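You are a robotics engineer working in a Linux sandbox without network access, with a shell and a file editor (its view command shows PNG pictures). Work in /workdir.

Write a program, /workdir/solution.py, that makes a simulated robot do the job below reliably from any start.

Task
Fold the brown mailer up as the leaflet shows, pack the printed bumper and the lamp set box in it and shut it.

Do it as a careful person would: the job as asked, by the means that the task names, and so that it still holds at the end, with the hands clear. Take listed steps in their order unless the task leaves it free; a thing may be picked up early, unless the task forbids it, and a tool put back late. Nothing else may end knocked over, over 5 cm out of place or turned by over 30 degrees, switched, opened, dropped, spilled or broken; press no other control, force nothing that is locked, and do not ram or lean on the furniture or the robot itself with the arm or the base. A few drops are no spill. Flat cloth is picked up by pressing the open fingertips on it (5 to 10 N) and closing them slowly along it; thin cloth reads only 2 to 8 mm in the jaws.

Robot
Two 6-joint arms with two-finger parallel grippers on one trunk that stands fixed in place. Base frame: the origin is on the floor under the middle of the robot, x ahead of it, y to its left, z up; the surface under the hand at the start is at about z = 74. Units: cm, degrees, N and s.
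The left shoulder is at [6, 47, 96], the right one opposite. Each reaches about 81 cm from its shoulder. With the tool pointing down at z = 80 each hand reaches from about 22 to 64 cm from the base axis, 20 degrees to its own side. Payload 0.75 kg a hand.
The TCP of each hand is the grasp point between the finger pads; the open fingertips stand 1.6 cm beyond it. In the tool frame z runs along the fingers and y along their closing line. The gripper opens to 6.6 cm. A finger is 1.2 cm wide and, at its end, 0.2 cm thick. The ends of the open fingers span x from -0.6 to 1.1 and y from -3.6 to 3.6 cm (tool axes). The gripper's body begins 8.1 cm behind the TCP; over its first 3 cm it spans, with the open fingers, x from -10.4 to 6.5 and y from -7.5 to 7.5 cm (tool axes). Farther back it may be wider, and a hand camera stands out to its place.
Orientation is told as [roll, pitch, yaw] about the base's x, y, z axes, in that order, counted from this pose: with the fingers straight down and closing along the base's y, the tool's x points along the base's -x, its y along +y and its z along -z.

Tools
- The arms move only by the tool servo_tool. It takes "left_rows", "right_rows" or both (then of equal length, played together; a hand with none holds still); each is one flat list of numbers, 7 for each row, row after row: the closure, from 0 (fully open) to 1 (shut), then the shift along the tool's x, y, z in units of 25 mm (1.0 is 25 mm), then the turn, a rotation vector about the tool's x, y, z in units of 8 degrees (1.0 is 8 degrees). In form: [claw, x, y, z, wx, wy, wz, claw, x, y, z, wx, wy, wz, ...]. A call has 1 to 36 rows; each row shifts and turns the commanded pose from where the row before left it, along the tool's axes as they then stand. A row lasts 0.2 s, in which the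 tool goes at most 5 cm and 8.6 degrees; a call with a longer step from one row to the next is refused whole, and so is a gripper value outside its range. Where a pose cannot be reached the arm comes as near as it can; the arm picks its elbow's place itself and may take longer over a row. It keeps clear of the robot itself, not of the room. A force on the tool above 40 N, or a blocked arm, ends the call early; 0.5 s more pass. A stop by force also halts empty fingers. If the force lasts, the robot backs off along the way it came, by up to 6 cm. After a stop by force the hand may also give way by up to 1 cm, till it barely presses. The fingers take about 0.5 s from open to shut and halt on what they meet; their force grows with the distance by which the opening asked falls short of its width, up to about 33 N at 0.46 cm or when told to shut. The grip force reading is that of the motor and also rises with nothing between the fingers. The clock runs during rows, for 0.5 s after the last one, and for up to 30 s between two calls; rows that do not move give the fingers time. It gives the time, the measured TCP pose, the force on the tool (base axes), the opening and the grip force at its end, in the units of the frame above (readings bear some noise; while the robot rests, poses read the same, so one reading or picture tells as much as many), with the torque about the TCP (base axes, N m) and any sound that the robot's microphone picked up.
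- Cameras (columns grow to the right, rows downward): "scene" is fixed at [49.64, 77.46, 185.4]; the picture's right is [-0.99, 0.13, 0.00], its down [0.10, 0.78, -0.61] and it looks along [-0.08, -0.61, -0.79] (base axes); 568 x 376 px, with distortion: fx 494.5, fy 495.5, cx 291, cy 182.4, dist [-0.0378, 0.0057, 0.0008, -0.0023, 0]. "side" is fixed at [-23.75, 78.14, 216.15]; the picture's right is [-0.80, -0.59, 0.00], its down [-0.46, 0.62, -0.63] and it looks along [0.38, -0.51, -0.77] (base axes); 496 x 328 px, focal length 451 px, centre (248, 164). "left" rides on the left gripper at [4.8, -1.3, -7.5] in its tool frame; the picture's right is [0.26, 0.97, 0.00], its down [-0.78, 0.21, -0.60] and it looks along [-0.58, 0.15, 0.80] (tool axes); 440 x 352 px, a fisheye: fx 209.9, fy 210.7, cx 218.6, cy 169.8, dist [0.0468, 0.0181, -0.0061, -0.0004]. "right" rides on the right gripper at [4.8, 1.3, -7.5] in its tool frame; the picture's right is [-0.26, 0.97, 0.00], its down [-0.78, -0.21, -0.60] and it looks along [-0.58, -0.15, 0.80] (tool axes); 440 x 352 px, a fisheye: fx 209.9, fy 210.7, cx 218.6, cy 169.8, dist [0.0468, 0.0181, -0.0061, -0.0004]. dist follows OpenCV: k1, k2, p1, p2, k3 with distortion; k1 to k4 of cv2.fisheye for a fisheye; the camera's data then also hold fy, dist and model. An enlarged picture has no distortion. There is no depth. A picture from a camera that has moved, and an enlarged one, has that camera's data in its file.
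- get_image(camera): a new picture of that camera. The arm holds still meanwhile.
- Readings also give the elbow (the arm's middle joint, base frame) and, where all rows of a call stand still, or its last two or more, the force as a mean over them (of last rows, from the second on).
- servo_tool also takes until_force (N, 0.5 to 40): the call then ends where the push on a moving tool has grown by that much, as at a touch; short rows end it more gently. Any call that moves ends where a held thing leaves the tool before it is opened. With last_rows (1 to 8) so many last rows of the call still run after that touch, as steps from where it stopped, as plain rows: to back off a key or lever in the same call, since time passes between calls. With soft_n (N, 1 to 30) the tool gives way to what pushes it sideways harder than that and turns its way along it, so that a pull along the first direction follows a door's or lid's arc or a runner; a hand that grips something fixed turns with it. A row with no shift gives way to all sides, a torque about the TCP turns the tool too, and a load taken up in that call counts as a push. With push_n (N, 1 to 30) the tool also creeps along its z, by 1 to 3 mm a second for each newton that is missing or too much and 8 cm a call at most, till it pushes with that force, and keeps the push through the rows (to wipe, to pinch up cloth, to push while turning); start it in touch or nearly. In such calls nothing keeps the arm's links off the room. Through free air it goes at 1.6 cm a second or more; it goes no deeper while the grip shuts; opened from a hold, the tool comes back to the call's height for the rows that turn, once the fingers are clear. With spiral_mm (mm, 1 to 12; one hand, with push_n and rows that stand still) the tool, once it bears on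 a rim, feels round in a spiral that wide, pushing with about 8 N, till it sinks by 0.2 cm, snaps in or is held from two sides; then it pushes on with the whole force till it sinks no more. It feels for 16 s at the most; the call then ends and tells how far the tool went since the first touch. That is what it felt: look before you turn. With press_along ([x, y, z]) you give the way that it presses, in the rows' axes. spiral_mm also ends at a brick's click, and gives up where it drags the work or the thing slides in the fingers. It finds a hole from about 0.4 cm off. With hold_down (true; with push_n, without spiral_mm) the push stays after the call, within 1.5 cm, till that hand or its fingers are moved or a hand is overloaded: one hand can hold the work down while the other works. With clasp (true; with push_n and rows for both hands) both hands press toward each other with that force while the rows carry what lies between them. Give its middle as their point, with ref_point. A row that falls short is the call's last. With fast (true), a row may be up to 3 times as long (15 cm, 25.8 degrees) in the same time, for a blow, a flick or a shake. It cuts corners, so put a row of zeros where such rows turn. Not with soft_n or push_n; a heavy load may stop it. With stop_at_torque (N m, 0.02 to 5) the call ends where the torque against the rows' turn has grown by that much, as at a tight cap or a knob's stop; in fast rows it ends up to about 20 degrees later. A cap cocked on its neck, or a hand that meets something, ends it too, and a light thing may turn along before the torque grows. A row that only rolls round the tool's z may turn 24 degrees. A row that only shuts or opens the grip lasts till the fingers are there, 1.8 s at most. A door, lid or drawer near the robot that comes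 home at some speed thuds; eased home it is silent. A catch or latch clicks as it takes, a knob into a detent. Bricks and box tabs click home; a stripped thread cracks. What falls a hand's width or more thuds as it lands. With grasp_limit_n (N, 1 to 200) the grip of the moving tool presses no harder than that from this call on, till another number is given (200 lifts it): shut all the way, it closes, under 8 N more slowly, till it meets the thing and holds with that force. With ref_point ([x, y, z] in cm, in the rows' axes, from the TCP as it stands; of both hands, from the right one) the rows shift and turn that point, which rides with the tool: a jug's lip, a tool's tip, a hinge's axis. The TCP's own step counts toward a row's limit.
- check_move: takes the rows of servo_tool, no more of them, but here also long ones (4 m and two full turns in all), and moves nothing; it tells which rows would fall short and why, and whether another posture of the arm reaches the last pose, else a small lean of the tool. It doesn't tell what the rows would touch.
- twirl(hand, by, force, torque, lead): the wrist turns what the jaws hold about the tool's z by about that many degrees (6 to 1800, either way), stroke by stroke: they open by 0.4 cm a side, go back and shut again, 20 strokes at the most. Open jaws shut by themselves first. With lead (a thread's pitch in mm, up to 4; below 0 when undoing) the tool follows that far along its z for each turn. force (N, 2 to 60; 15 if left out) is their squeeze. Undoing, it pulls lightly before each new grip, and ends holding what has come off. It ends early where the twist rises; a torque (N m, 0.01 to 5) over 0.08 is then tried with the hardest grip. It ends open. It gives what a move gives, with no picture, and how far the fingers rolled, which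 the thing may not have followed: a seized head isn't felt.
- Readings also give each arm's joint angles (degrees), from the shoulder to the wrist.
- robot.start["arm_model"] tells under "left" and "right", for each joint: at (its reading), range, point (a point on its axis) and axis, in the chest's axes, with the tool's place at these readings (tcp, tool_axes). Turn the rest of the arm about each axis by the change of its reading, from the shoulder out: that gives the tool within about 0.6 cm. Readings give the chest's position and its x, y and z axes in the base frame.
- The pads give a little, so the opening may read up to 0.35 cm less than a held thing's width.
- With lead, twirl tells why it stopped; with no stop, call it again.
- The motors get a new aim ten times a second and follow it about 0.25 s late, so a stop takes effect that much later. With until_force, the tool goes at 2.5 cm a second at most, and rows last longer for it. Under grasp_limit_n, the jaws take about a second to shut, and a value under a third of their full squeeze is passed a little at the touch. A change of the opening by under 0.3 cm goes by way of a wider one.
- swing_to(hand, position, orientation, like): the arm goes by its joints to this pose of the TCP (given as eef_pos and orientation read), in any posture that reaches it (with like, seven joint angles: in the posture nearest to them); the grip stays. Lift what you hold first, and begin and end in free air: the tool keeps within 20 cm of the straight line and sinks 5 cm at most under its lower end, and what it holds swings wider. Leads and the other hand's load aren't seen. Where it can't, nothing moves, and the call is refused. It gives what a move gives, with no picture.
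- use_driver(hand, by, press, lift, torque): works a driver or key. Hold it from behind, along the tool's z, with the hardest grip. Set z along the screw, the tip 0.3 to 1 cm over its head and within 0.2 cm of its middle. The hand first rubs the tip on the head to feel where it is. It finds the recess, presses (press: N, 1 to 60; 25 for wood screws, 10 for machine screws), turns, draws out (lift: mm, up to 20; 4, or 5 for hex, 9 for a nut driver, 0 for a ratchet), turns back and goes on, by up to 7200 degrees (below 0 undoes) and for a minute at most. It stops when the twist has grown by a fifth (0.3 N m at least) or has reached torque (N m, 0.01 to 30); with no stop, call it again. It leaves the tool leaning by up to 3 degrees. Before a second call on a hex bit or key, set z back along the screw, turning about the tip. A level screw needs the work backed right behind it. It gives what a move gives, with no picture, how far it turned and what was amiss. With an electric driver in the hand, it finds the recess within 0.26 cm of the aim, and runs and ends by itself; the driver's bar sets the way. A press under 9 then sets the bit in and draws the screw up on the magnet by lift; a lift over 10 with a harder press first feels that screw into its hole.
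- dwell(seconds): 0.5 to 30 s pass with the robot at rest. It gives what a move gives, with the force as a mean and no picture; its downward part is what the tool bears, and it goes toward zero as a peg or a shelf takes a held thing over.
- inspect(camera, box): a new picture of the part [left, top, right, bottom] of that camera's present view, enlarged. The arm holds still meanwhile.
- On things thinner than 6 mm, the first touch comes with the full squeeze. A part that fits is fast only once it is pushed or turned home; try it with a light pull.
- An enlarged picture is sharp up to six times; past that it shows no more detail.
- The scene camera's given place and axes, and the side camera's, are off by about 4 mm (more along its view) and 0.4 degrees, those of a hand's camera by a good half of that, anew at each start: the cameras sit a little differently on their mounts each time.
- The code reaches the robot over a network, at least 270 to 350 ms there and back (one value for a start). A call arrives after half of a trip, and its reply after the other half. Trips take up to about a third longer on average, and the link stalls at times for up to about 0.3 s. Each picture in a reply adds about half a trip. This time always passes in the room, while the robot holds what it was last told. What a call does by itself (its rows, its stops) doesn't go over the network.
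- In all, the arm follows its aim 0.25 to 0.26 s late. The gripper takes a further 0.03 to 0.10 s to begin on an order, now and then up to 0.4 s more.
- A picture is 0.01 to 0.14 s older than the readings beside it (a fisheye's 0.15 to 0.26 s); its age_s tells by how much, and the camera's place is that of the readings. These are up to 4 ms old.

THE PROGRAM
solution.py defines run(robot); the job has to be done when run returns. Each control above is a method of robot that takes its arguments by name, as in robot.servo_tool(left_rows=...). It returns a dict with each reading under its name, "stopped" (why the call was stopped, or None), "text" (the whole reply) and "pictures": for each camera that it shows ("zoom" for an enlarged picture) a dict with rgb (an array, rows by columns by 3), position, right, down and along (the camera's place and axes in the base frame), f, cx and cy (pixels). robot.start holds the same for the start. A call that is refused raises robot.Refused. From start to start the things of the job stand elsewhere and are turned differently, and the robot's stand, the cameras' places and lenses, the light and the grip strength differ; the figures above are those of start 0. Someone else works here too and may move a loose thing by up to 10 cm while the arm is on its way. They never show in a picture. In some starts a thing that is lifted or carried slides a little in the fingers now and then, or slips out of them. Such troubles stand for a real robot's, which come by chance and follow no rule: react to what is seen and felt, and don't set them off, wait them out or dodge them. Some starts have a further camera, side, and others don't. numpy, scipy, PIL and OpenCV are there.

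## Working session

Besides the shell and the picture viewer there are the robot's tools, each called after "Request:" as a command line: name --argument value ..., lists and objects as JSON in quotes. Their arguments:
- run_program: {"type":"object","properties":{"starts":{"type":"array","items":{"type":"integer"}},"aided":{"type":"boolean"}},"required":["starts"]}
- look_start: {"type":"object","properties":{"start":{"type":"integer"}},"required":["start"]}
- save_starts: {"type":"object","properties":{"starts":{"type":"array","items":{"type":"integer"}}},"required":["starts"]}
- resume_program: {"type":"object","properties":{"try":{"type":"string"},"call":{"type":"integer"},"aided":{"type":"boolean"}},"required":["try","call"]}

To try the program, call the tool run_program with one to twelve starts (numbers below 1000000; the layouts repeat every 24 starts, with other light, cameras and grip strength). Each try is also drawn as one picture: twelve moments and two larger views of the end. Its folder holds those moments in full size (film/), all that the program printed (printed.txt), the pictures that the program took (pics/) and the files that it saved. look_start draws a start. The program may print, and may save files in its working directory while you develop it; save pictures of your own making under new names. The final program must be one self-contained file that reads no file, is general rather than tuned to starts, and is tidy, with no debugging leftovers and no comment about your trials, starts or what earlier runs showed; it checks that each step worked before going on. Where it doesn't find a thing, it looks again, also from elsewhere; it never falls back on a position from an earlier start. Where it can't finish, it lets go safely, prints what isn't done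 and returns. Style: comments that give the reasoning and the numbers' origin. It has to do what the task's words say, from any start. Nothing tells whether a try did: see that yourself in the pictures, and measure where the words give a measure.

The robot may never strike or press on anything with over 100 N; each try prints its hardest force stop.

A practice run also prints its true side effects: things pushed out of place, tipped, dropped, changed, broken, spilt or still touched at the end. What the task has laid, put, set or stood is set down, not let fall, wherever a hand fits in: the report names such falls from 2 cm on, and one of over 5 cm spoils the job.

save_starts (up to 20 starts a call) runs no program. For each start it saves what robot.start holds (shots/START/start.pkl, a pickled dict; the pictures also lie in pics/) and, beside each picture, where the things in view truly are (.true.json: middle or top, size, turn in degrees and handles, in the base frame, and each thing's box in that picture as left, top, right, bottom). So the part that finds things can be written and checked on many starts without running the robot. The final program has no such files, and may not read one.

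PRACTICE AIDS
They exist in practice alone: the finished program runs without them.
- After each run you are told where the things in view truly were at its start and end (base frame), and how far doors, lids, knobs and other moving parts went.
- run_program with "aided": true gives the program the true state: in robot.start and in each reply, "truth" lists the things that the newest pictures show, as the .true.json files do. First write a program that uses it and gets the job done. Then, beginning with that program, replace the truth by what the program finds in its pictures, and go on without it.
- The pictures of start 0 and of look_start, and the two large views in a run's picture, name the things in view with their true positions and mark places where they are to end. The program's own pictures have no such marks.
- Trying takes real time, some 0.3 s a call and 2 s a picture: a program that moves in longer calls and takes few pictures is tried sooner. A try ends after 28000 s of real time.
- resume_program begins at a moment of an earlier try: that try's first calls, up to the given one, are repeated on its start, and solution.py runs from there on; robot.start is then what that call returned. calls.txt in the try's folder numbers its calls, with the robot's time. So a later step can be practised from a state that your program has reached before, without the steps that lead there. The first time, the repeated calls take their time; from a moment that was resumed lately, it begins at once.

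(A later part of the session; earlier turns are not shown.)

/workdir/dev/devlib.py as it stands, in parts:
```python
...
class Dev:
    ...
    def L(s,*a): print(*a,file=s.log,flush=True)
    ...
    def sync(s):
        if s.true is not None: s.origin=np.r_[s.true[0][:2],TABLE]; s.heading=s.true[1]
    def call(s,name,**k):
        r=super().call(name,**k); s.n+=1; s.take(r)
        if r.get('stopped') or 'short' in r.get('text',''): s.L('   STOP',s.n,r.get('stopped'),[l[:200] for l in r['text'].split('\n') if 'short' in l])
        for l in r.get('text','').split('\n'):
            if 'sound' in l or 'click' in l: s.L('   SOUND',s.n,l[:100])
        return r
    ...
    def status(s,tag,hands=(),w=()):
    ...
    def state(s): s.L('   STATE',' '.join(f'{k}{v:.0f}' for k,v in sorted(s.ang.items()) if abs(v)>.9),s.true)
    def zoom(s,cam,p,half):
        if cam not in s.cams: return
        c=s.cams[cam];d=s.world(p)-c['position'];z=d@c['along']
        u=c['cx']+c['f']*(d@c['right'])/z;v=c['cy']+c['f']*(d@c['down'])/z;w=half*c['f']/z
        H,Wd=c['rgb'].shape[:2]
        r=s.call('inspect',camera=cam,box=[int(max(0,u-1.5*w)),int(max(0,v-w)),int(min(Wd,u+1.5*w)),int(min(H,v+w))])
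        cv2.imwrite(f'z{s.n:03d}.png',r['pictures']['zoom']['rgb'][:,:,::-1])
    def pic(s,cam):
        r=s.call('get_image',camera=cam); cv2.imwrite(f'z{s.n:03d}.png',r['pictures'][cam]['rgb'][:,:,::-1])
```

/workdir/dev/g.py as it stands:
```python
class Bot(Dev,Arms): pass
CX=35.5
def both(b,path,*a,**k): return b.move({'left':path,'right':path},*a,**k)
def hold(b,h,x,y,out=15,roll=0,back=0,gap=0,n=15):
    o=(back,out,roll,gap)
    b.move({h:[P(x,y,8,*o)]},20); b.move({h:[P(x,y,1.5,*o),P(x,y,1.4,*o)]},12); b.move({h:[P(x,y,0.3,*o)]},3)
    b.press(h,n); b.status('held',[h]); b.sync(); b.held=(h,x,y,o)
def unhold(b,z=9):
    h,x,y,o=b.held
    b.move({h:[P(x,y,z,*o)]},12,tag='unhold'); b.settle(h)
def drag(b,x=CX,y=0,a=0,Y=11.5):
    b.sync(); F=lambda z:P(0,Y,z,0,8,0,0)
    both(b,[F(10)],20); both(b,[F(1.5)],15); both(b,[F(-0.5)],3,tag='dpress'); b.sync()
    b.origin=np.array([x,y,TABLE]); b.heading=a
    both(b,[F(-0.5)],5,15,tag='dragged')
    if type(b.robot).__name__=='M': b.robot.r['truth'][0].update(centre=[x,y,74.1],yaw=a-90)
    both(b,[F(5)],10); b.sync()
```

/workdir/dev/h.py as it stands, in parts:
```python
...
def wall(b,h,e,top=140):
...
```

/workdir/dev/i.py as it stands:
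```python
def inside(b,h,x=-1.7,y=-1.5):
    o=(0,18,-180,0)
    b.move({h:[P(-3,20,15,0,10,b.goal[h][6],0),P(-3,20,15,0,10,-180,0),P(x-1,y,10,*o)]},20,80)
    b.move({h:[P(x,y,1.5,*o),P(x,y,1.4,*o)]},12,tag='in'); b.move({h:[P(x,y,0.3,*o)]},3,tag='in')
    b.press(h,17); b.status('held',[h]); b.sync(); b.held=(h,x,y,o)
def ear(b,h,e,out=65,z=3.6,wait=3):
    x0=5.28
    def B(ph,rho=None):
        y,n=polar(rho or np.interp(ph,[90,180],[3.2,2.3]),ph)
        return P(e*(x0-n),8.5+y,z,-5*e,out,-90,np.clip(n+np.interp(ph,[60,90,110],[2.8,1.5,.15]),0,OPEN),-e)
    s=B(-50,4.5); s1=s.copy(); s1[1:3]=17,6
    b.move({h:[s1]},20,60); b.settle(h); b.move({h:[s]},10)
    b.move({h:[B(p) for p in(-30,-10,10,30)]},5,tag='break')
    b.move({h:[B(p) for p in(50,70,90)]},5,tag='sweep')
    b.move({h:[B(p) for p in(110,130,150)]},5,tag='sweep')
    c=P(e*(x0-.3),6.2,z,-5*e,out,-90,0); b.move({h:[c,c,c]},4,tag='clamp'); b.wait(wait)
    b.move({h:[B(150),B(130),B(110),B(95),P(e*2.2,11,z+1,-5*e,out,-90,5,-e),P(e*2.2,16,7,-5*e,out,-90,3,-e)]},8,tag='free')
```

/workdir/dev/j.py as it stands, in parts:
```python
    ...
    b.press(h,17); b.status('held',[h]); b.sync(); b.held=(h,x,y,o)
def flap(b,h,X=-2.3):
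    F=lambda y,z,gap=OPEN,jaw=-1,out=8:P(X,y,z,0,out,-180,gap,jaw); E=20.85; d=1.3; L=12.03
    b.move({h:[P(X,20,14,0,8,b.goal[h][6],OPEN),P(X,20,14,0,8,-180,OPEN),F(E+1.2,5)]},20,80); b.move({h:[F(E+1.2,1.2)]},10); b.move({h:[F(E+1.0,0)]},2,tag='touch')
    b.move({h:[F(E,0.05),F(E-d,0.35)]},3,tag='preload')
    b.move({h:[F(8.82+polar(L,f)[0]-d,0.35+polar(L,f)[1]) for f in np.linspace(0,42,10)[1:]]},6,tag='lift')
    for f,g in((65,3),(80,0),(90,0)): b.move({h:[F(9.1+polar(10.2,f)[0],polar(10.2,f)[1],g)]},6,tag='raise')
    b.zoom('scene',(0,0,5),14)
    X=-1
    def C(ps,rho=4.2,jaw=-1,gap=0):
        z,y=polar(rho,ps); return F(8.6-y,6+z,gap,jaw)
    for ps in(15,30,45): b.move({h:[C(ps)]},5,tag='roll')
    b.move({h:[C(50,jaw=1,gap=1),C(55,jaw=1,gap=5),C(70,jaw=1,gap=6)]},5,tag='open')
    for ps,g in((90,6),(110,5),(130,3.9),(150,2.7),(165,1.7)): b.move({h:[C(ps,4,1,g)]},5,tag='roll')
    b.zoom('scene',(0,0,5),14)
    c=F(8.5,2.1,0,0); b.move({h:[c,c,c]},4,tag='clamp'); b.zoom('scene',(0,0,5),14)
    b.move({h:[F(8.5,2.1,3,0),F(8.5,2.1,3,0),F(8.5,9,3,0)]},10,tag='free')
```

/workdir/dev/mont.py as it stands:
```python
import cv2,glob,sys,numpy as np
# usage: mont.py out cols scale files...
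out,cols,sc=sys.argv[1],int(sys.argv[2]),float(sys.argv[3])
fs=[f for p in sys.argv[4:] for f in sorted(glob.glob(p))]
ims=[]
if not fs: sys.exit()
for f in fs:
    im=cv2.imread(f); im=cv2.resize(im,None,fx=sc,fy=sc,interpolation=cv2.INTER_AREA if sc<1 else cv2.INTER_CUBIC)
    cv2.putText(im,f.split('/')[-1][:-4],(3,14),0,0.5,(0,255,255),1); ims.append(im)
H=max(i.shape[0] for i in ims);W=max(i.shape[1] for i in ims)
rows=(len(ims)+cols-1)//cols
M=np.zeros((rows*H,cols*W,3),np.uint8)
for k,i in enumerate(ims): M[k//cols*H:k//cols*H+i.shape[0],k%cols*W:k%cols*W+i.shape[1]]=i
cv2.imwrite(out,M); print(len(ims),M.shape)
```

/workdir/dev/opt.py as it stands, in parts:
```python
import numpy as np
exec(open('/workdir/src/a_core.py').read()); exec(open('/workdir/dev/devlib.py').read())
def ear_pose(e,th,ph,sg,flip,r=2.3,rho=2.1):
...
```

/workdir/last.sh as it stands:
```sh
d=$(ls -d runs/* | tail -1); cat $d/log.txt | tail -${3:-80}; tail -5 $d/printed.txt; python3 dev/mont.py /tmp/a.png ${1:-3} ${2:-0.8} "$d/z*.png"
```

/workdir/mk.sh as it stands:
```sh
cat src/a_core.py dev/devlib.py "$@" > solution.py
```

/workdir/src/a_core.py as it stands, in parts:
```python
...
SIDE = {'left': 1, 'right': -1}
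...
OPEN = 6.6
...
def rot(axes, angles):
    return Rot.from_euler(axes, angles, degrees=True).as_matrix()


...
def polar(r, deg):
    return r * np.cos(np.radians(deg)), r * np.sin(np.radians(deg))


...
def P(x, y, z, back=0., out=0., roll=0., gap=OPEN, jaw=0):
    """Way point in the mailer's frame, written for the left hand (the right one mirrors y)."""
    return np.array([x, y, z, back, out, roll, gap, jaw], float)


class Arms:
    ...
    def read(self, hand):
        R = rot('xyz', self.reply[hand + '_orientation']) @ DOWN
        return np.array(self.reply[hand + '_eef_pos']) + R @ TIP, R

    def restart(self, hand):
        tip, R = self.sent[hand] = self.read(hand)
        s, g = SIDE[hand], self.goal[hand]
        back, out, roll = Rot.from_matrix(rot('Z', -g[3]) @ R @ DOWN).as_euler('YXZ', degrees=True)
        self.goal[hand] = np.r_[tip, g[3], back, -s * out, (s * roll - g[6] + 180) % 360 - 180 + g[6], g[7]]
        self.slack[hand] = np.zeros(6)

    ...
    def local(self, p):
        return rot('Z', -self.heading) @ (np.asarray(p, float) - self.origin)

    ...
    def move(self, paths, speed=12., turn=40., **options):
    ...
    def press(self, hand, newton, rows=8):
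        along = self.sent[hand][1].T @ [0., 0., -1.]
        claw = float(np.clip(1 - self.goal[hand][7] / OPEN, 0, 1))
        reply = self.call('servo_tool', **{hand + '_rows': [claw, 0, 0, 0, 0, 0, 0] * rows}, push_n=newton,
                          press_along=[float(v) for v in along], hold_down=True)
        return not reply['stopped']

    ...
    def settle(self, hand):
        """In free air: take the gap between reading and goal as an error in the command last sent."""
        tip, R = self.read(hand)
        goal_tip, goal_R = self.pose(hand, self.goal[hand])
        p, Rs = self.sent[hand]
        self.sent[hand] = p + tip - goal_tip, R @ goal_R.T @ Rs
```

```bash
cd /workdir; python3 - <<'E'
s=open('/workdir/dev/i.py').read()
s='''def grab(b,h,y=3.5,out=15):
    F=lambda z,gap,x=-5.2:P(x,y,z,0,out,90,gap)
    b.move({h:[P(-5,20,13,0,10,b.goal[h][6],4),P(-6,18,13,0,10,90,4),F(9,4.5,-5.5)]},20,80)
    b.move({h:[F(3.2,4.5,-5.5)]},10,tag='astride'); b.move({h:[F(3.2,0),F(3.2,0)]},tag='grab')
    b.press(h,15); b.status('held',[h]); b.sync()
def ungrab(b,h,y=3.5,out=15):
    F=lambda z,gap,x=-5.2:P(x,y,z,0,out,90,gap)
    b.move({h:[F(3.3,0),F(3.3,0)]}); b.restart(h); b.move({h:[F(3.3,4,-5.5),F(3.3,4,-5.5),F(10,4,-5.5),P(-6,18,13,0,10,90,4)]},15,tag='ungrab'); b.settle(h)
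'''+s[s.index('def ear'):]
s=s.replace("    b.move({h:[s1]},20,60)","    b.move({h:[P(-3,20,13,0,10,b.goal[h][6],0),P(-3,20,13,0,10,-90,0)]*int(abs(b.goal[h][6]+90)>20)+[s1]},20,80)")
open('/workdir/dev/i.py','w').write(s)
E
cat > dev/r1.py <<'E'
def run(robot):
    b=Bot(robot); drag(b,40,0,0); wall(b,'left',-1); b.state()
    b.move({'left':[P(0,18,12,0,10,0,0)]},20)
    drag(b,34,4,0); wall(b,'left',1); b.state()
    b.move({'left':[P(0,19,10,0,20,0,0)]},15,60); drag(b,35.5,-0.5,0,17.5)
    grab(b,'right'); ear(b,'left',-1); b.state(); ear(b,'left',1); b.state()
    b.move({'left':[P(-3,20,13,0,10,-90,0)]},15,60)
    ungrab(b,'right')
    grab(b,'left'); ear(b,'right',-1); b.state(); ear(b,'right',1); b.state(); b.zoom('scene',(0,0,5),18)
    b.move({'right':[P(0,20,12,0,30,-90,3)]},15,60)
    flap(b,'right'); b.state(); b.zoom('scene',(0,0,5),14)
E
sed -i "s/def flap(b,h,X=-2.3)/def flap(b,h,X=-3)/" dev/j.py
sh mk.sh dev/g.py dev/h.py dev/i.py dev/j.py dev/r1.py; CX=37.5 python3 dev/mock.py | grep -E "IK|HH|TB|plat"
```

```text
133 open   HH 2.2 cam/rail@4/5
134 roll   HH 1.5 cam/rail@1/2
135 roll   HH 1.1 cam/rail@1/2
136 roll   HH 0.9 cam/rail@1/2
137 roll   HH 1.4 cam/rail@0/1
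138 roll   HH 2.0 cam/rail@0/1
140 clamp   HH 2.0 cam/rail@0/3
142 free   HH 2.0 cam/rail@0/7
```

```bash
cd /workdir; sed -i "s/y=3.5,out=15/y=4.5,out=18/" dev/i.py; sh mk.sh dev/g.py dev/h.py dev/i.py dev/j.py dev/r1.py; CX=37.5 python3 dev/mock.py | grep -E "IK|HH|TB|plat"
```

```text
(no output)
```

Request:
run_program --starts '[6]' --aided true

```text
start 6: the program ran to its end; ended at 335 s after 143 calls; force stops 1, the hardest at 40 N; side effects: mailer front is still touched; picture: runs/046_start6/film.png
truly, at the start (base frame, cm): brown mailer middle [37.9, 1.3, 74.1], turned -96.0 degrees; printed bumper middle [34.1, 37.4, 74.8], turned 142.0 degrees; brown mailer inside top [38.3, 1.2, 74.3], turned -96.0 degrees; lamp set box middle [33.4, -26.6, 74.9], turned -78.0 degrees; brown mailer right wall top middle [36.3, -13.6, 74.1], turned to -0.0 degrees (shut 90.0, open 0.0); brown mailer right outer wall middle [36.7, -10.4, 74.1], turned to -0.0 degrees (shut 90.0, open 0.0); brown mailer right inner wall middle [36.0, -16.7, 74.1], turned to -0.0 degrees (shut 90.0, open 0.0); brown mailer right front ear middle [28.9, -8.6, 74.1], turned to -0.0 degrees (shut 90.0, open 0.0); brown mailer left front ear middle [31.1, 12.8, 74.1], turned to -0.0 degrees (shut 90.0, open 0.0); brown mailer left wall top middle [39.4, 16.2, 74.1], turned to -0.0 degrees (shut 90.0, open 0.0); brown mailer left outer wall middle [39.1, 13.0, 74.1], turned to -0.0 degrees (shut 90.0, open 0.0); brown mailer left inner wall middle [39.7, 19.3, 74.1], turned to -0.0 degrees (shut 90.0, open 0.0); brown mailer right back ear middle [44.6, -10.2, 74.1], turned to 0.0 degrees (shut 90.0, open 0.0); brown mailer front wall middle [29.9, 2.1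, 74.1], turned to 0.0 degrees (shut 90.0, open 0.0); brown mailer left back ear middle [46.9, 11.2, 74.1], turned to 0.0 degrees (shut 90.0, open 0.0); brown mailer back wall middle [45.9, 0.5, 74.1], turned to -0.0 degrees (shut 90.0, open 0.0)
truly, at the end (base frame, cm): brown mailer middle [36.6, 4.8, 74.2], turned -89.0 degrees; printed bumper middle [34.1, 37.4, 74.8], turned 142.0 degrees; brown mailer inside top [37.0, 4.9, 74.3], turned -89.0 degrees; lamp set box middle [33.4, -26.6, 74.9], turned -78.0 degrees; brown mailer left front ear middle [33.5, 12.9, 76.9], turned to 100.5 degrees (shut 90.0, open 0.0); brown mailer front wall middle [31.5, 4.8, 77.0], turned to 89.7 degrees (shut 90.0, open 0.0); brown mailer right front ear middle [33.9, -3.6, 76.9], turned to 92.8 degrees (shut 90.0, open 0.0); brown mailer right back ear middle [40.2, -3.2, 77.2], turned to 100.1 degrees (shut 90.0, open 0.0); brown mailer right lid wing middle [43.7, -4.8, 84.8], turned to 0.2 degrees (shut 90.0, open 0.0); brown mailer left back ear middle [39.9, 13.0, 77.2], turned to 100.3 degrees (shut 90.0, open 0.0); brown mailer left outer wall middle [36.4, 16.6, 74.2], turned to 0.5 degrees (shut 90.0, open 0.0); brown mailer right outer wall middle [36.8, -6.9, 74.2], turned to 0.2 degrees (shut 90.0, open 0.0); brown mailer lid middle [43.5, 5.0, 84.8], turned to -0.4 degrees (shut 90.0, open 0.0); brown mailer left wall top middle [36.3, 19.8, 74.2], turned to -0.1 degrees (shut 90.0, open 0.0); brown mailer right wall top middle [36.9, -10.1, 74.2], turned to -1.4 degrees (shut 90.0, open 0.0); brown mailer back wall middle [42.2, 5.0, 77.0], turned to 80.7 degrees (shut 90.0, open 0.0)
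truly, parts that move: brown mailer right wall top turns from 90 (shut) to 0 (open) degrees: -0 at the start, -1.5 to 1 on the way, -1.4 at the end; brown mailer right outer wall turns from 90 (shut) to 0 (open) degrees: -0 at the start, -3.8 to 0.5 on the way, 0.2 at the end; brown mailer right inner wall turns from 90 (shut) to 0 (open) degrees: -0 at the start, -0.3 to 13.5 on the way, 13.5 at the end; brown mailer right front ear turns from 90 (shut) to 0 (open) degrees: -0 at the start, -5.7 to 172 on the way, 92.8 at the end; brown mailer left front ear turns from 90 (shut) to 0 (open) degrees: -0 at the start, -39.1 to 172 on the way, 100.5 at the end; brown mailer left wall top turns from 90 (shut) to 0 (open) degrees: -0 at the start, -0.4 to 1 on the way, -0.1 at the end; brown mailer left outer wall turns from 90 (shut) to 0 (open) degrees: -0 at the start, -0.1 to 0.9 on the way, 0.5 at the end; brown mailer left inner wall turns from 90 (shut) to 0 (open) degrees: -0 at the start, -0 to 0.5 on the way, 0.1 at the end
```

```bash
cd /workdir; sh last.sh 3 0.7 200 | sed -n '/STATE B8/,$p' | sed 's/ F[-0-9]*,[-0-9]*,[-0-9]*//g'
```

```text
   STATE B83 F82 Lbe-9 Lfe6 Rbe-1 Rfe-1 (array([35.7,  5. , 74.1]), 3.0, 0)
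73 dpress |l -0.1,17.6,0.3 e-0.1,0.1,0.8 w0.0 |r -0.2,-17.2,0.5 e-0.2,0.3,1.0 w0.0 |box 0.0,0.0 0
   STOP 74 stopped in row 2 (left hand): the force on the tool passed its limit at 40 N (the readings are from after the stop); the commanded pose is now the measured one []
74 dragged |l -0.6,22.7,0.4 e0.0,0.0,0.0 w0.0 |r 1.0,-11.8,0.5 e0.0,0.0,0.0 w0.0 |box 0.4,5.4 3 !! lbig~Lw 0.3@5/6
75  |l -0.3,18.0,4.8 e-0.3,0.5,-0.2 w0.0 |r -0.1,-17.4,4.8 e-0.1,0.1,-0.2 w0.0 |box 0.3,5.3 2 B80 !! lbig~Lw 0.3@2/4
77 astride |r -5.9,-4.4,2.7 e-0.4,0.1,-0.5 w4.5 |box 0.0,0.0 0
78 grab |r -5.3,-4.5,2.8 e-0.1,0.0,-0.4 w0.2 |box -0.2,0.0 1 B78 F87
79 held |r -5.0,-4.0,2.7 e0.2,0.5,-0.5 w0.2 |box 0.1,0.4 0
80  |l -9.0,17.2,6.0 e-0.3,0.2,-0.0 w0.0 |box 0.0,0.1 0 !! IK l d38.0 [15, 2, 114, 10, 38, -171] [40, 29, 148, 104, 64, 34]
81  |l -8.6,11.5,3.5 e0.2,0.2,-0.1 w0.0 |box 0.0,0.1 1 !! IK l d25.4 [19, 31, 142, 107, 64, -172] [28, 36, 146, 117, 64, -172]
82 break |l -5.8,11.4,3.6 e0.1,0.2,-0.1 w4.4 |box 0.0,0.1 0 Lfe35 !! IK l d27.8 [25, 36, 137, 112, 62, -171] [28, 36, 141, 116, 63, -167]
83 sweep |l -4.2,8.7,3.7 e0.2,0.2,-0.1 w4.7 |box 0.1,0.1 0 Lfe104
84 sweep |l -4.5,6.6,3.5 e0.2,0.4,-0.2 w1.4 |box 0.2,0.1 0 Lfe170
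85 clamp |l -4.4,6.6,3.4 e0.5,0.4,-0.2 w0.6 |box 0.1,0.2 1 F90 Lfe172
87 free |l -3.7,16.0,7.3 e0.0,-0.0,0.2 w3.0 |box 0.1,0.3 1 F88 Lfe101
   STATE B77 F88 Lbe-9 Lfe101 Rbe-1 Rfe-1 (array([36. ,  5.5, 74.2]), 3.0, 0)
90 break |l 6.3,11.3,3.8 e0.5,0.1,-0.0 w4.3 |box 0.1,0.3 1 B90 Lbe47
91 sweep |l 4.8,8.6,3.7 e0.4,0.1,-0.1 w4.7 |box 0.1,0.3 1 Lbe106
92 sweep |l 5.1,6.5,3.4 e0.4,0.2,-0.2 w1.5 |box 0.1,0.3 1 B93 Lbe159 !! lbig~Lw 0.5@3/4
93 clamp |l 5.5,6.5,3.5 e0.5,0.3,-0.1 w0.7 |box 0.2,0.3 1 Lbe172 !! lbig~Lw 0.4@0/3
95 free |l 3.9,15.8,7.3 e0.2,-0.2,0.1 w3.0 |box 0.2,0.4 1 B81 Lbe100 !! lbig~Lw 0.4@0/10
   STATE B81 F88 Lbe100 Lfe101 Rbe-1 Rfe-1 (array([36.1,  5.6, 74.2]), 3.0, 0)
98 ungrab |r -6.3,-18.3,11.5 e-0.3,-0.3,-1.5 w4.0 |box 0.3,0.6 1
99  |l -5.3,4.6,8.9 e0.2,0.1,-0.1 w4.5 |box 0.3,0.6 1 F83
100 astride |l -5.4,4.6,2.9 e0.1,0.1,-0.3 w4.5 |box 0.3,0.6 1
101 grab |l -4.9,4.7,3.0 e0.3,0.2,-0.2 w0.2 |box 0.2,0.4 -1 t1 B78 F89
102 held |l -4.5,4.3,2.8 e0.7,-0.2,-0.4 w0.2 |box 0.5,0.1 0 F90
105 break |r -5.9,-11.4,3.5 e0.0,-0.2,-0.3 w4.4 |box -0.0,-0.1 0 Rfe22
106 sweep |r -4.4,-8.6,3.4 e0.0,-0.1,-0.4 w4.7 |box 0.1,-0.1 0 Rfe105
107 sweep |r -4.2,-6.5,3.4 e0.5,-0.2,-0.2 w1.4 |box -0.0,-0.2 -1 Rfe172
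108 clamp |r -4.2,-6.5,3.4 e0.8,-0.3,-0.2 w0.6 |box -0.1,-0.4 -2
110 free |r -3.7,-16.1,7.2 e0.0,-0.1,0.0 w3.0 |box -0.1,-0.4 -2 Rfe101
   STATE B78 F90 Lbe100 Lfe100 Rbe-1 Rfe101 (array([36.3,  4.9, 74.2]), 0.0, 0)
113 break |r 6.3,-11.4,3.6 e0.4,-0.1,-0.2 w4.3 |box -0.1,-0.5 -2 t1 B93 Rbe46
114 sweep |r 4.7,-8.4,3.6 e0.3,0.1,-0.2 w4.7 |box -0.1,-0.5 -2 B89 Rbe107
115 sweep |r 5.3,-6.7,3.4 e0.6,-0.4,-0.3 w1.4 |box -0.0,-0.5 -2 B93 Rbe158 !! rbig~Rw 0.5@2/4
116 clamp |r 5.6,-6.6,3.4 e0.7,-0.4,-0.2 w0.6 |box -0.1,-0.5 -2 Rbe172 !! rbig~Rw 0.5@0/3
118 free |r 3.6,-15.9,7.1 e-0.1,0.1,-0.1 w3.0 |box -0.0,-0.5 -2 B81 Rbe100 !! rbig~Rw 0.4@0/10
   STATE B81 F90 Lbe100 Lfe100 Rbe100 Rfe101 (array([36.4,  4.8, 74.2]), 0.0, 0)
123 touch |r -2.8,-18.4,0.6 e0.2,0.2,0.1 w6.6 |box -0.0,-0.5 -2
124 preload |r -2.5,-18.1,0.5 e0.5,-1.8,-0.4 w6.6 |box 0.1,-0.5 -1
125 lift |r -2.9,-13.2,8.7 e0.1,-0.0,-0.2 w6.6 |box 0.1,-0.4 -1 Ri14 Rt-2
126 raise |r -2.8,-12.1,9.2 e0.2,-0.1,-0.3 w3.0 |box 0.2,-0.4 -1
127 raise |r -2.9,-11.0,9.8 e0.1,-0.1,-0.2 w0.0 |box 0.2,-0.4 -1
128 raise |r -2.8,-9.2,10.0 e0.2,-0.1,-0.2 w0.0 |box 0.2,-0.4 -1
130 roll |r -0.8,-7.7,9.8 e0.2,-0.2,-0.3 w0.0 |box 0.2,-0.4 -1
131 roll |r -0.8,-6.6,9.3 e0.2,-0.1,-0.3 w0.0 |box 0.2,-0.4 -1
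132 roll |r -0.9,-5.8,8.6 e0.1,-0.2,-0.4 w0.0 |box 0.2,-0.4 -1
133 open |r -0.9,-7.7,6.7 e0.1,-0.1,-0.3 w6.0 |box 0.2,-0.4 -1
134 roll |r -0.9,-7.7,5.3 e0.1,-0.1,-0.3 w6.0 |box 0.2,-0.4 -1
135 roll |r -0.9,-7.3,4.0 e0.1,-0.0,-0.3 w5.0 |box 0.2,-0.4 -1
136 roll |r -1.0,-7.6,2.8 e0.0,-0.1,-0.3 w3.9 |box 0.2,-0.4 -1 !! HH 2.2 cam/rail@0/2
137 roll |r -0.9,-8.1,2.0 e0.1,-0.1,-0.3 w2.7 |box 0.2,-0.4 -1
138 roll |r -0.8,-8.6,1.6 e0.2,-0.2,-0.4 w1.7 |box 0.2,-0.4 -1
140 clamp |r -0.8,-8.9,1.6 e0.2,-0.4,-0.5 w0.3 |box 0.2,-0.4 -1 Rfe93
142 free |r -0.6,-8.9,8.5 e0.4,-0.4,-0.5 w3.0 |box 0.2,-0.5 -1
   STATE B81 F90 Lbe100 Lfe100 Rbe100 Rfe93 Ri14 Rt-1 (array([36.6,  4.8, 74.2]), 1.0, 0)
5 (528, 1194, 3)
```

View /tmp/a.png

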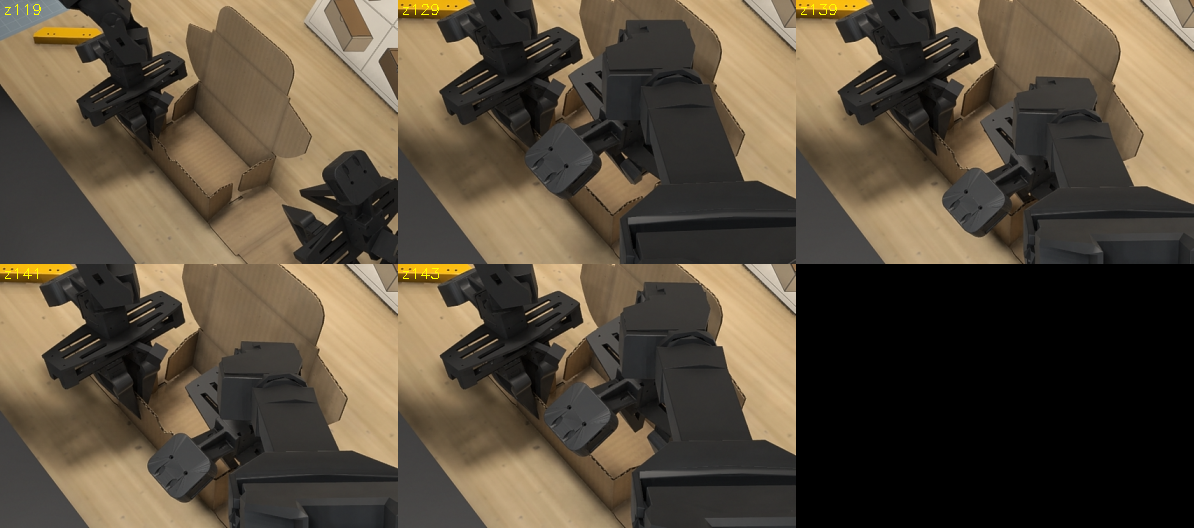

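```bash
cd /workdir; grep -E "^12[2-5] " runs/046_start6/log.txt; cat runs/018_start0/log.txt | tail -20 | cut -c1-220
```

```text
123 touch |r -2.8,-18.4,0.6 e0.2,0.2,0.1 F-10,-11,9 w6.6 |box -0.0,-0.5 -2
124 preload |r -2.5,-18.1,0.5 e0.5,-1.8,-0.4 F-17,-33,15 w6.6 |box 0.1,-0.5 -1
125 lift |r -2.9,-13.2,8.7 e0.1,-0.0,-0.2 F-2,-2,-7 w6.6 |box 0.1,-0.4 -1 Ri14 Rt-2
right_width: 0.0
right_grasp_force: 24.5
right_joint angles: [55.0, 42.3, 0.0, 87.2, 1.4, 35.0, 85.3]
right_elbow: [20.04, -26.84, 114.28]
right joints allow a turn about the tool's z of: [90.0, -260.0]
chest position: [-0.07, -0.01, 96.0]
chest axes: [[1.0, 0.0, 0.0007], [0.0, 1.0, 0.0001], [-0.0007, -0.0001, 1.0]]
3 hold |r [-2.23, -4.61, 0.34] e[-0.23, 0.39, 0.04] 0.8d F[-1, -13, 18] w0.0 |box [-0.1, 0.1] 0 t0 
6 push21.4 |l [2.44, 18.9, 0.58] e[-0.06, 0.77, 0.22] 1.2d F[-11, 4, 12] w6.6 |box [-0.0, 0.4] 0 t0 
7 push20.9 |l [2.48, 18.91, 0.56] e[-0.02, 1.27, 0.2] 1.6d F[-31, 7, 13] w6.6 |box [-0.0, 0.4] 0 t0 
8 push20.4 |l [2.55, 18.7, 0.52] e[0.05, 1.57, 0.16] 1.8d F[-28, 7, 13] w6.6 |box [-0.0, 0.6] 0 t0 
9 push19.9 |l [2.8, 18.4, 0.52] e[0.3, 1.77, 0.17] 2.1d F[-29, 9, 7] w6.6 |box [-0.0, 0.6] 0 t0 
10 push19.4 |l [2.85, 18.39, 0.5] e[0.35, 2.26, 0.14] 2.3d F[-14, 11, 11] w6.6 |box [-0.0, 0.6] 0 t0 
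11 push18.9 |l [2.89, 18.37, 0.5] e[0.39, 2.74, 0.14] 2.5d F[-15, 12, 10] w6.6 |box [0.0, 0.5] 0 t0 
14 lift0.2 |l [2.89, 18.37, 0.5] e[0.39, 2.75, -0.16] 2.4d F[16, 12, -6] w6.6 |box [0.0, 0.5] 0 t0 
15 lift0.5 |l [2.83, 18.37, 0.55] e[0.33, 2.79, -0.41] 2.3d F[9, 12, -8] w6.6 |box [0.0, 0.5] 0 t0 
16 lift0.8 |l [2.8, 18.35, 0.83] e[0.3, 2.8, -0.43] 2.2d F[19, 13, -8] w6.6 |box [0.0, 0.5] 0 t0 Lo1.9
17 lift1.2 |l [2.82, 18.33, 1.32] e[0.32, 2.82, -0.34] 2.2d F[14, 12, -8] w6.6 |box [-0.0, 0.6] 0 t0 Lo3.6
18 lift1.8 |l [2.86, 18.13, 2.18] e[0.36, 2.68, -0.08] 2.4d F[23, 11, -5] w6.6 |box [0.0, 0.5] 0 t0 Li8.8 Lt8.4
19 lift2.5 |l [2.83, 17.82, 3.03] e[0.33, 2.44, 0.07] 1.9d F[-2, 11, -4] w6.6 |box [0.0, 0.5] 0 t0 Li13 Lt13
```

```bash
cd /workdir
cat > dev/j.py <<'E'
def lift_edge(b,h,X,E,L,roll,d=1.3):
    """returns where the edge was felt"""
    F=lambda y,z,gap=OPEN:P(X,y,z,0,8,roll,gap,1 if roll==0 else -1)
    b.move({h:[F(E+1.5,4)]},20); b.move({h:[F(E+1.5,1.2)]},10); b.move({h:[F(E+1.3,0)]},2,tag='touch')
    for aim in np.arange(E-.4,E-2.5,-.4):
        b.move({h:[F(aim,0.05)]},3,tag='seek')
        lag=SIDE[h]*b.local(b.read(h)[0]-b.goal[h][:3])[1]-SIDE[h]*b.local(np.zeros(3))[1]
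        if lag>.7 or type(b.robot).__name__=='M': break
    E=aim+lag+0.15; b.L('   edge',E)
    b.move({h:[F(E-d,0.35)]},3,tag='preload')
    b.move({h:[F(E-L+polar(L,f)[0]-d,0.35+polar(L,f)[1]) for f in np.linspace(0,42,7)[1:]]},5,tag='lift')
    return E
def flap(b,h,X=-2.8):
    F=lambda y,z,gap=OPEN,jaw=-1,out=8,x=None:P(X if x is None else x,y,z,0,out,-180,gap,jaw)
    b.move({h:[P(X,20,14,0,8,b.goal[h][6],OPEN),P(X,20,14,0,8,-180,OPEN)]},20,80)
    E=lift_edge(b,h,X,20.85,5.85,-180); dy=E-20.85
    b.move({h:[F(dy+16.3,4.2,4.5),F(dy+15.9,3.6,3),F(dy+15.6,3.4,0,0),F(dy+15.6,3.4,0,0)]},5,tag='pinch')
    def A(f,al):
        y,z=np.add(polar(6.25,f),polar(3.25,al)); return F(dy+8.82+y,z+.15,0,0,90-al)
    for fs in((10,20,30),(40,50,60),(70,80,90)): b.move({h:[A(f,np.interp(f,[0,90],[82,100])) for f in fs]},6,tag='raise')
    b.zoom('side',(0,-6,5),12)
    def C(ps,rho=4,jaw=-1,gap=3,out=8):
        z,y=polar(rho,ps); return F(dy+8.6-y,6.1+z,gap,jaw,out,-1)
    p=A(90,100); p[6:]=3,-1
    b.move({h:[p,p,C(25)]},5,tag='open')
    for ps in((40,55),(75,95)): b.move({h:[C(p,out=14) for p in ps]},5,tag='roll')
    b.move({h:[C(95,gap=0,out=14),C(95,gap=0,out=14),C(72,gap=0,out=5,jaw=1),C(72,gap=6.6,out=5,jaw=1)]},5,tag='swap')
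    for ps,g in((95,6),(115,4.9),(135,3.7),(155,2.4)): b.move({h:[C(ps,4,1,g,3)]},5,tag='roll')
    b.zoom('side',(0,-6,5),12)
    c=F(dy+8.5,2.3,0,0,0,-1); b.move({h:[c,c,c]},4,tag='clamp'); b.zoom('side',(0,-6,5),12)
    b.move({h:[F(dy+8.5,2.3,3,0,0,-1),F(dy+8.5,2.3,3,0,0,-1),F(dy+8.5,9,3,0,0,-1),F(20,14,3,0,8,-3)]},10,tag='free')
E
cat > dev/r2.py <<'E'
def run(robot):
    b=Bot(robot); b.sync(); b.pic('scene')
    b.move({'right':[P(0,20,12,0,30,-90,3)]},15,60)
    flap(b,'right'); b.state(); b.zoom('scene',(0,0,5),14)
E
python3 - <<'E'
s=open('/workdir/dev/devlib.py').read()
s=s.replace("        if cam not in s.cams: return\n","        if cam not in s.cams:\n            try: s.cams[cam]=s.call('get_image',camera=cam)['pictures'][cam]\n            except Exception: return\n")
open('/workdir/dev/devlib.py','w').write(s)
E
ls shots/6/pics; sh mk.sh dev/g.py dev/h.py dev/i.py dev/j.py dev/r2.py; UP=1 CX=36.5 CY=4.8 ANG="F=90 B=81" python3 dev/mock.py
```

```text
000_left.json
000_left.png
000_left.true.json
000_right.json
000_right.png
000_right.true.json
000_scene.json
000_scene.png
000_scene.true.json
000_side.json
000_side.png
000_side.true.json
```

Request:
resume_program --try "runs/046_start6" --call 119 --aided true

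```text
start 6: the program ran to its end; ended at 344 s after 34 calls; force stops 1, the hardest at 40 N; side effects: mailer front is still touched; picture: runs/047_start6/film.png
truly, at the start (base frame, cm): brown mailer middle [37.9, 1.3, 74.1], turned -96.0 degrees; printed bumper middle [34.1, 37.4, 74.8], turned 142.0 degrees; brown mailer inside top [38.3, 1.2, 74.3], turned -96.0 degrees; lamp set box middle [33.4, -26.6, 74.9], turned -78.0 degrees; brown mailer right wall top middle [36.3, -13.6, 74.1], turned to -0.0 degrees (shut 90.0, open 0.0); brown mailer right outer wall middle [36.7, -10.4, 74.1], turned to -0.0 degrees (shut 90.0, open 0.0); brown mailer right inner wall middle [36.0, -16.7, 74.1], turned to -0.0 degrees (shut 90.0, open 0.0); brown mailer right front ear middle [28.9, -8.6, 74.1], turned to -0.0 degrees (shut 90.0, open 0.0); brown mailer left front ear middle [31.1, 12.8, 74.1], turned to -0.0 degrees (shut 90.0, open 0.0); brown mailer left wall top middle [39.4, 16.2, 74.1], turned to -0.0 degrees (shut 90.0, open 0.0); brown mailer left outer wall middle [39.1, 13.0, 74.1], turned to -0.0 degrees (shut 90.0, open 0.0); brown mailer left inner wall middle [39.7, 19.3, 74.1], turned to -0.0 degrees (shut 90.0, open 0.0); brown mailer right back ear middle [44.6, -10.2, 74.1], turned to 0.0 degrees (shut 90.0, open 0.0); brown mailer front wall middle [29.9, 2.1, 74.1], turned to 0.0 degrees (shut 90.0, open 0.0); brown mailer left back ear middle [46.9, 11.2, 74.1], turned to 0.0 degrees (shut 90.0, open 0.0); brown mailer back wall middle [45.9, 0.5, 74.1], turned to -0.0 degrees (shut 90.0, open 0.0)
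truly, at the end (base frame, cm): brown mailer middle [36.6, 4.2, 74.2], turned -89.0 degrees; printed bumper middle [34.1, 37.4, 74.8], turned 142.0 degrees; brown mailer inside top [37.0, 4.2, 74.3], turned -89.0 degrees; lamp set box middle [33.4, -26.6, 74.9], turned -78.0 degrees; brown mailer left front ear middle [33.6, 12.2, 76.9], turned to 99.7 degrees (shut 90.0, open 0.0); brown mailer front wall middle [31.5, 4.1, 77.0], turned to 89.6 degrees (shut 90.0, open 0.0); brown mailer left outer wall middle [36.5, 15.9, 74.2], turned to 0.2 degrees (shut 90.0, open 0.0); brown mailer left wall top middle [36.4, 19.2, 74.2], turned to -0.0 degrees (shut 90.0, open 0.0); brown mailer left inner wall middle [36.4, 22.3, 74.2], turned to 0.0 degrees (shut 90.0, open 0.0); brown mailer left back ear middle [44.4, 15.0, 74.7], turned to 13.2 degrees (shut 90.0, open 0.0); brown mailer right front ear middle [33.8, -4.7, 76.9], turned to 81.4 degrees (shut 90.0, open 0.0); brown mailer back wall middle [44.7, 4.3, 74.2], turned to -0.1 degrees (shut 90.0, open 0.0); brown mailer right inner wall middle [36.9, -14.0, 74.2], turned to 0.1 degrees (shut 90.0, open 0.0); brown mailer right wall top middle [36.8, -10.8, 74.2], turned to -0.2 degrees (shut 90.0, open 0.0); brown mailer right outer wall middle [36.8, -7.6, 74.2], turned to 0.1 degrees (shut 90.0, open 0.0); brown mailer right back ear middle [44.7, -6.5, 74.2], turned to 0.2 degrees (shut 90.0, open 0.0)
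truly, parts that move: brown mailer right wall top turns from 90 (shut) to 0 (open) degrees: -0 at the start, -0.6 to 1 on the way, -0.2 at the end; brown mailer right outer wall turns from 90 (shut) to 0 (open) degrees: -0 at the start, -2.2 to 0.2 on the way, 0.1 at the end; brown mailer right inner wall turns from 90 (shut) to 0 (open) degrees: -0 at the start, -0 to 1.1 on the way, 0.1 at the end; brown mailer right front ear turns from 90 (shut) to 0 (open) degrees: -0 at the start, -6 to 172 on the way, 81.4 at the end; brown mailer left front ear turns from 90 (shut) to 0 (open) degrees: -0 at the start, -38.9 to 172 on the way, 99.7 at the end; brown mailer left wall top turns from 90 (shut) to 0 (open) degrees: -0 at the start, -0.2 to 1.1 on the way, -0 at the end; brown mailer left outer wall turns from 90 (shut) to 0 (open) degrees: -0 at the start, -0.1 to 0.7 on the way, 0.2 at the end; brown mailer left inner wall turns from 90 (shut) to 0 (open) degrees: -0 at the start, -0 to 0.3 on the way, 0 at the end
```

```bash
cd /workdir; sh last.sh 2 1.2 200
```

```text
6 touch |r -2.3,-18.8,1.3 e0.5,0.1,0.8 F-8,-9,5 w6.6 |box 0.0,0.0 0
7 seek |r -2.4,-17.3,1.2 e0.4,-0.1,0.7 F-9,-10,4 w6.6 |box -0.0,-0.1 0
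8 seek |r -2.4,-17.0,1.3 e0.4,-0.2,0.8 F-9,-11,3 w6.6 |box -0.0,-0.1 0
9 seek |r -2.4,-16.6,1.2 e0.4,-0.2,0.7 F-8,-11,3 w6.6 |box -0.0,-0.1 0
10 seek |r -2.3,-16.2,1.2 e0.5,-0.2,0.7 F-9,-11,3 w6.6 |box -0.0,-0.1 0
11 seek |r -2.4,-15.7,1.3 e0.4,-0.2,0.7 F-9,-12,4 w6.6 |box 0.1,-0.1 0
12 seek |r -2.3,-15.4,1.2 e0.5,-0.2,0.7 F-9,-11,4 w6.6 |box 0.1,-0.1 0
   edge 18.796185144702505
13 preload |r -2.3,-14.4,1.5 e0.5,-0.2,0.7 F-8,-11,4 w6.6 |box 0.1,-0.1 0
14 lift |r -2.5,-13.0,5.4 e0.3,-0.3,0.7 F0,-1,-10 w6.6 |box 0.1,-0.1 0
15 pinch |r -2.5,-13.9,4.1 e0.3,-0.4,0.7 F10,13,-6 w0.0 |box 0.1,-0.1 0
16 raise |r -2.6,-12.6,7.1 e0.2,-0.3,0.6 F-9,-12,2 w0.0 |box 0.1,-0.1 0
17 raise |r -2.5,-10.0,9.4 e0.3,-0.4,0.6 F-9,-16,0 w0.0 |box 0.1,-0.1 0
18 raise |r -2.5,-6.6,10.2 e0.3,-0.4,0.6 F-12,-21,0 w0.0 |box 0.1,-0.1 0 !! HH 1.8 cam/rail@2/3
21 open |r -0.8,-3.7,10.2 e0.2,-0.3,0.3 F14,21,-2 w3.0 |box 0.1,-0.1 0 !! HH 1.5 cam/fing@2/6
22 roll |r -0.8,-2.2,9.3 e0.2,-0.3,0.6 F-11,-16,2 w3.0 |box 0.1,-0.1 0 !! HH 1.1 cam/fing@2/3
23 roll |r -0.9,-1.4,6.8 e0.1,-0.3,0.6 F3,3,5 w3.0 |box 0.1,-0.1 0 !! HH 0.4 cam/fing@2/4
24 swap |r -0.7,-6.4,7.4 e0.3,-0.4,0.4 F13,20,-3 w6.6 |box 0.1,-0.1 0 !! HH 0.9 cam/rail@0/9
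25 roll |r -0.6,-5.9,6.2 e0.4,-0.3,0.7 F-13,-19,1 w6.0 |box 0.1,-0.1 0 !! HH 0.8 cam/rail@1/2
26 roll |r -0.5,-5.5,5.0 e0.5,-0.2,0.7 F-9,-15,2 w4.9 |box 0.1,-0.1 0 !! HH 0.5 cam/rail@1/2
27 roll |r -0.6,-5.9,3.9 e0.4,-0.3,0.7 F3,4,5 w3.7 |box 0.1,-0.1 0 Rfe93 !! HH 0.4 cam/rail@1/2
28 roll |r -0.4,-6.5,3.0 e0.6,-0.4,0.6 F5,8,2 w2.4 |box 0.1,-0.1 0 Rfe87 !! HH 0.7 cam/rail@0/1
30 clamp |r -0.6,-6.7,3.0 e0.4,-0.2,0.7 F-11,-18,2 w0.0 |box 0.1,-0.1 0 !! HH 0.6 cam/rail@0/4
32 free |r -2.8,-20.2,14.9 e0.2,-0.2,0.9 F11,13,-2 w3.0 |box 0.1,-0.1 0 Rfe81 !! HH 0.7 cam/rail@0/15
   STATE F90 Lbe13 Lfe100 Rfe81 (array([36.6,  4.2, 74.2]), 1.0, 0)
5 (1356, 1364, 3)
```

```bash
cd /workdir
python3 - <<'E'
s=open('/workdir/dev/j.py').read()
s='''def lag(b,h):
    return rot('Z',-b.heading)@(b.read(h)[0]-b.goal[h][:3])*[1,SIDE[h],1]
def lift_edge(b,h,X,E,L,roll,d=1.3):
    """returns where the edge was felt"""
    mock=type(b.robot).__name__=='M'; z0=0
    F=lambda y,z,gap=OPEN:P(X,y,z0+z,0,8,roll,gap,1 if roll==0 else -1)
    b.move({h:[F(E+1.5,4)]},20); b.move({h:[F(E+1.5,1.2)]},10)
    for aim in np.arange(-.5,-2.1,-.5):
        b.move({h:[F(E+1.3,aim)]},3,tag='touch')
        if lag(b,h)[2]>.45 or mock: break
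    z0=aim+lag(b,h)[2]+.5*mock
    for aim in np.arange(E-.6,E-2.5,-.4):
        b.move({h:[F(E+1.2,-.1)]*int(aim==E-.6)+[F(aim,-.05)]},3,tag='seek')
        if lag(b,h)[1]>.7 or mock: break
    E=aim+lag(b,h)[1]+0.15+.45*mock; b.L('   edge',round(E,2),'z0',round(z0,2))
    b.move({h:[F(E-d,0.25)]},3,tag='preload')
    b.move({h:[F(E-L+polar(L,f)[0]-d,0.25+polar(L,f)[1]) for f in np.linspace(0,42,7)[1:]]},5,tag='lift')
    return E
'''+s[s.index('def flap'):]
open('/workdir/dev/j.py','w').write(s)
E
cat > dev/r2.py <<'E'
def run(robot):
    b=Bot(robot); b.sync(); b.pic('scene'); b.state()
    if b.ang['B']<70: return
    b.move({'right':[P(0,20,12,0,30,-90,3)]},15,60); b.settle('right')
    flap(b,'right'); b.state(); b.zoom('scene',(0,0,5),14)
E
sh mk.sh dev/g.py dev/h.py dev/i.py dev/j.py dev/r2.py; UP=1 CX=36.5 CY=4.8 ANG="F=90 B=81" python3 dev/mock.py; grep -E "touch|preload|lift|pinch" runs/046_start6/log.txt | head -8
```

```text
13 touch |l -7.5,10.8,0.5 e0.0,-0.1,0.1 F-12,13,10 w6.6 |box 0.1,0.1 0
14 preload |l -7.4,9.7,0.5 e0.1,1.1,-0.3 F-12,21,9 w6.6 |box 0.1,0.1 0
15 lift |l -7.4,8.1,4.1 e0.1,0.8,0.1 F-7,12,1 w6.6 |box 0.1,0.1 0 Lfe48
18 pinch |l -7.3,9.1,2.1 e0.2,0.4,-0.2 F6,-11,-6 w0.2 |box 0.1,0.1 0 Lfe86
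48 touch |l 7.6,10.8,0.5 e0.1,-0.0,0.1 F-8,9,8 w6.6 |box 0.1,-0.0 0
49 preload |l 7.7,9.6,0.5 e0.2,1.1,-0.4 F-14,17,5 w6.6 |box 0.1,0.1 0
50 lift |l 7.8,8.0,3.9 e0.3,0.6,-0.1 F1,4,-7 w6.6 |box 0.2,0.1 -1 Lbe50
53 pinch |l 7.4,8.6,2.2 e-0.0,-0.2,-0.1 F23,-18,0 w0.2 |box 0.2,0.2 0 Lbe82
```

Request:
resume_program --try "runs/046_start6" --call 118 --aided true

```text
start 6: the program ran to its end; ended at 294 s after 1 calls; force stops 1, the hardest at 40 N; side effects: mailer front is still touched; picture: runs/048_start6/film.png
truly, at the start (base frame, cm): brown mailer middle [37.9, 1.3, 74.1], turned -96.0 degrees; printed bumper middle [34.1, 37.4, 74.8], turned 142.0 degrees; brown mailer inside top [38.3, 1.2, 74.3], turned -96.0 degrees; lamp set box middle [33.4, -26.6, 74.9], turned -78.0 degrees; brown mailer right wall top middle [36.3, -13.6, 74.1], turned to -0.0 degrees (shut 90.0, open 0.0); brown mailer right outer wall middle [36.7, -10.4, 74.1], turned to -0.0 degrees (shut 90.0, open 0.0); brown mailer right inner wall middle [36.0, -16.7, 74.1], turned to -0.0 degrees (shut 90.0, open 0.0); brown mailer right front ear middle [28.9, -8.6, 74.1], turned to -0.0 degrees (shut 90.0, open 0.0); brown mailer left front ear middle [31.1, 12.8, 74.1], turned to -0.0 degrees (shut 90.0, open 0.0); brown mailer left wall top middle [39.4, 16.2, 74.1], turned to -0.0 degrees (shut 90.0, open 0.0); brown mailer left outer wall middle [39.1, 13.0, 74.1], turned to -0.0 degrees (shut 90.0, open 0.0); brown mailer left inner wall middle [39.7, 19.3, 74.1], turned to -0.0 degrees (shut 90.0, open 0.0); brown mailer right back ear middle [44.6, -10.2, 74.1], turned to 0.0 degrees (shut 90.0, open 0.0); brown mailer front wall middle [29.9,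 2.1, 74.1], turned to 0.0 degrees (shut 90.0, open 0.0); brown mailer left back ear middle [46.9, 11.2, 74.1], turned to 0.0 degrees (shut 90.0, open 0.0); brown mailer back wall middle [45.9, 0.5, 74.1], turned to -0.0 degrees (shut 90.0, open 0.0)
truly, at the end (base frame, cm): brown mailer middle [36.5, 4.3, 74.2], turned -89.0 degrees; printed bumper middle [34.1, 37.4, 74.8], turned 142.0 degrees; brown mailer inside top [36.9, 4.3, 74.3], turned -89.0 degrees; lamp set box middle [33.4, -26.6, 74.9], turned -78.0 degrees; brown mailer left front ear middle [33.5, 12.4, 76.9], turned to 99.8 degrees (shut 90.0, open 0.0); brown mailer front wall middle [31.3, 4.2, 77.0], turned to 90.1 degrees (shut 90.0, open 0.0); brown mailer right wall top middle [36.6, -10.7, 74.2], turned to -0.2 degrees (shut 90.0, open 0.0); brown mailer right inner wall middle [36.7, -13.9, 74.2], turned to 0.1 degrees (shut 90.0, open 0.0); brown mailer right outer wall middle [36.6, -7.5, 74.2], turned to 0.1 degrees (shut 90.0, open 0.0); brown mailer left outer wall middle [36.4, 16.0, 74.2], turned to 0.2 degrees (shut 90.0, open 0.0); brown mailer right back ear middle [44.5, -6.4, 74.2], turned to 0.2 degrees (shut 90.0, open 0.0); brown mailer right front ear middle [33.6, -3.8, 76.9], turned to 100.9 degrees (shut 90.0, open 0.0); brown mailer left wall top middle [36.4, 19.3, 74.2], turned to -0.0 degrees (shut 90.0, open 0.0); brown mailer left inner wall middle [36.3, 22.4, 74.2], turned to 0.0 degrees (shut 90.0, open 0.0); brown mailer left back ear middle [44.3, 15.0, 74.7], turned to 13.2 degrees (shut 90.0, open 0.0); brown mailer back wall middle [44.6, 4.4, 74.2], turned to -0.1 degrees (shut 90.0, open 0.0)
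truly, parts that move: brown mailer right wall top turns from 90 (shut) to 0 (open) degrees: -0 at the start, -0.6 to 1 on the way, -0.2 at the end; brown mailer right outer wall turns from 90 (shut) to 0 (open) degrees: -0 at the start, -2.2 to 0.2 on the way, 0.1 at the end; brown mailer right inner wall turns from 90 (shut) to 0 (open) degrees: -0 at the start, -0 to 1.1 on the way, 0.1 at the end; brown mailer right front ear turns from 90 (shut) to 0 (open) degrees: -0 at the start, -6 to 172 on the way, 100.9 at the end; brown mailer left front ear turns from 90 (shut) to 0 (open) degrees: -0 at the start, -38.9 to 172 on the way, 99.8 at the end; brown mailer left wall top turns from 90 (shut) to 0 (open) degrees: -0 at the start, -0.2 to 1.1 on the way, -0 at the end; brown mailer left outer wall turns from 90 (shut) to 0 (open) degrees: -0 at the start, -0.1 to 0.7 on the way, 0.2 at the end; brown mailer left inner wall turns from 90 (shut) to 0 (open) degrees: -0 at the start, -0 to 0.3 on the way, 0 at the end
```

```bash
cd /workdir; sh last.sh 2 1.2 200
```

```text
   STATE F90 Lbe13 Lfe100 Rfe101 (array([36.5,  4.3, 74.2]), 1.0, 0)
1 (451, 1364, 3)
```

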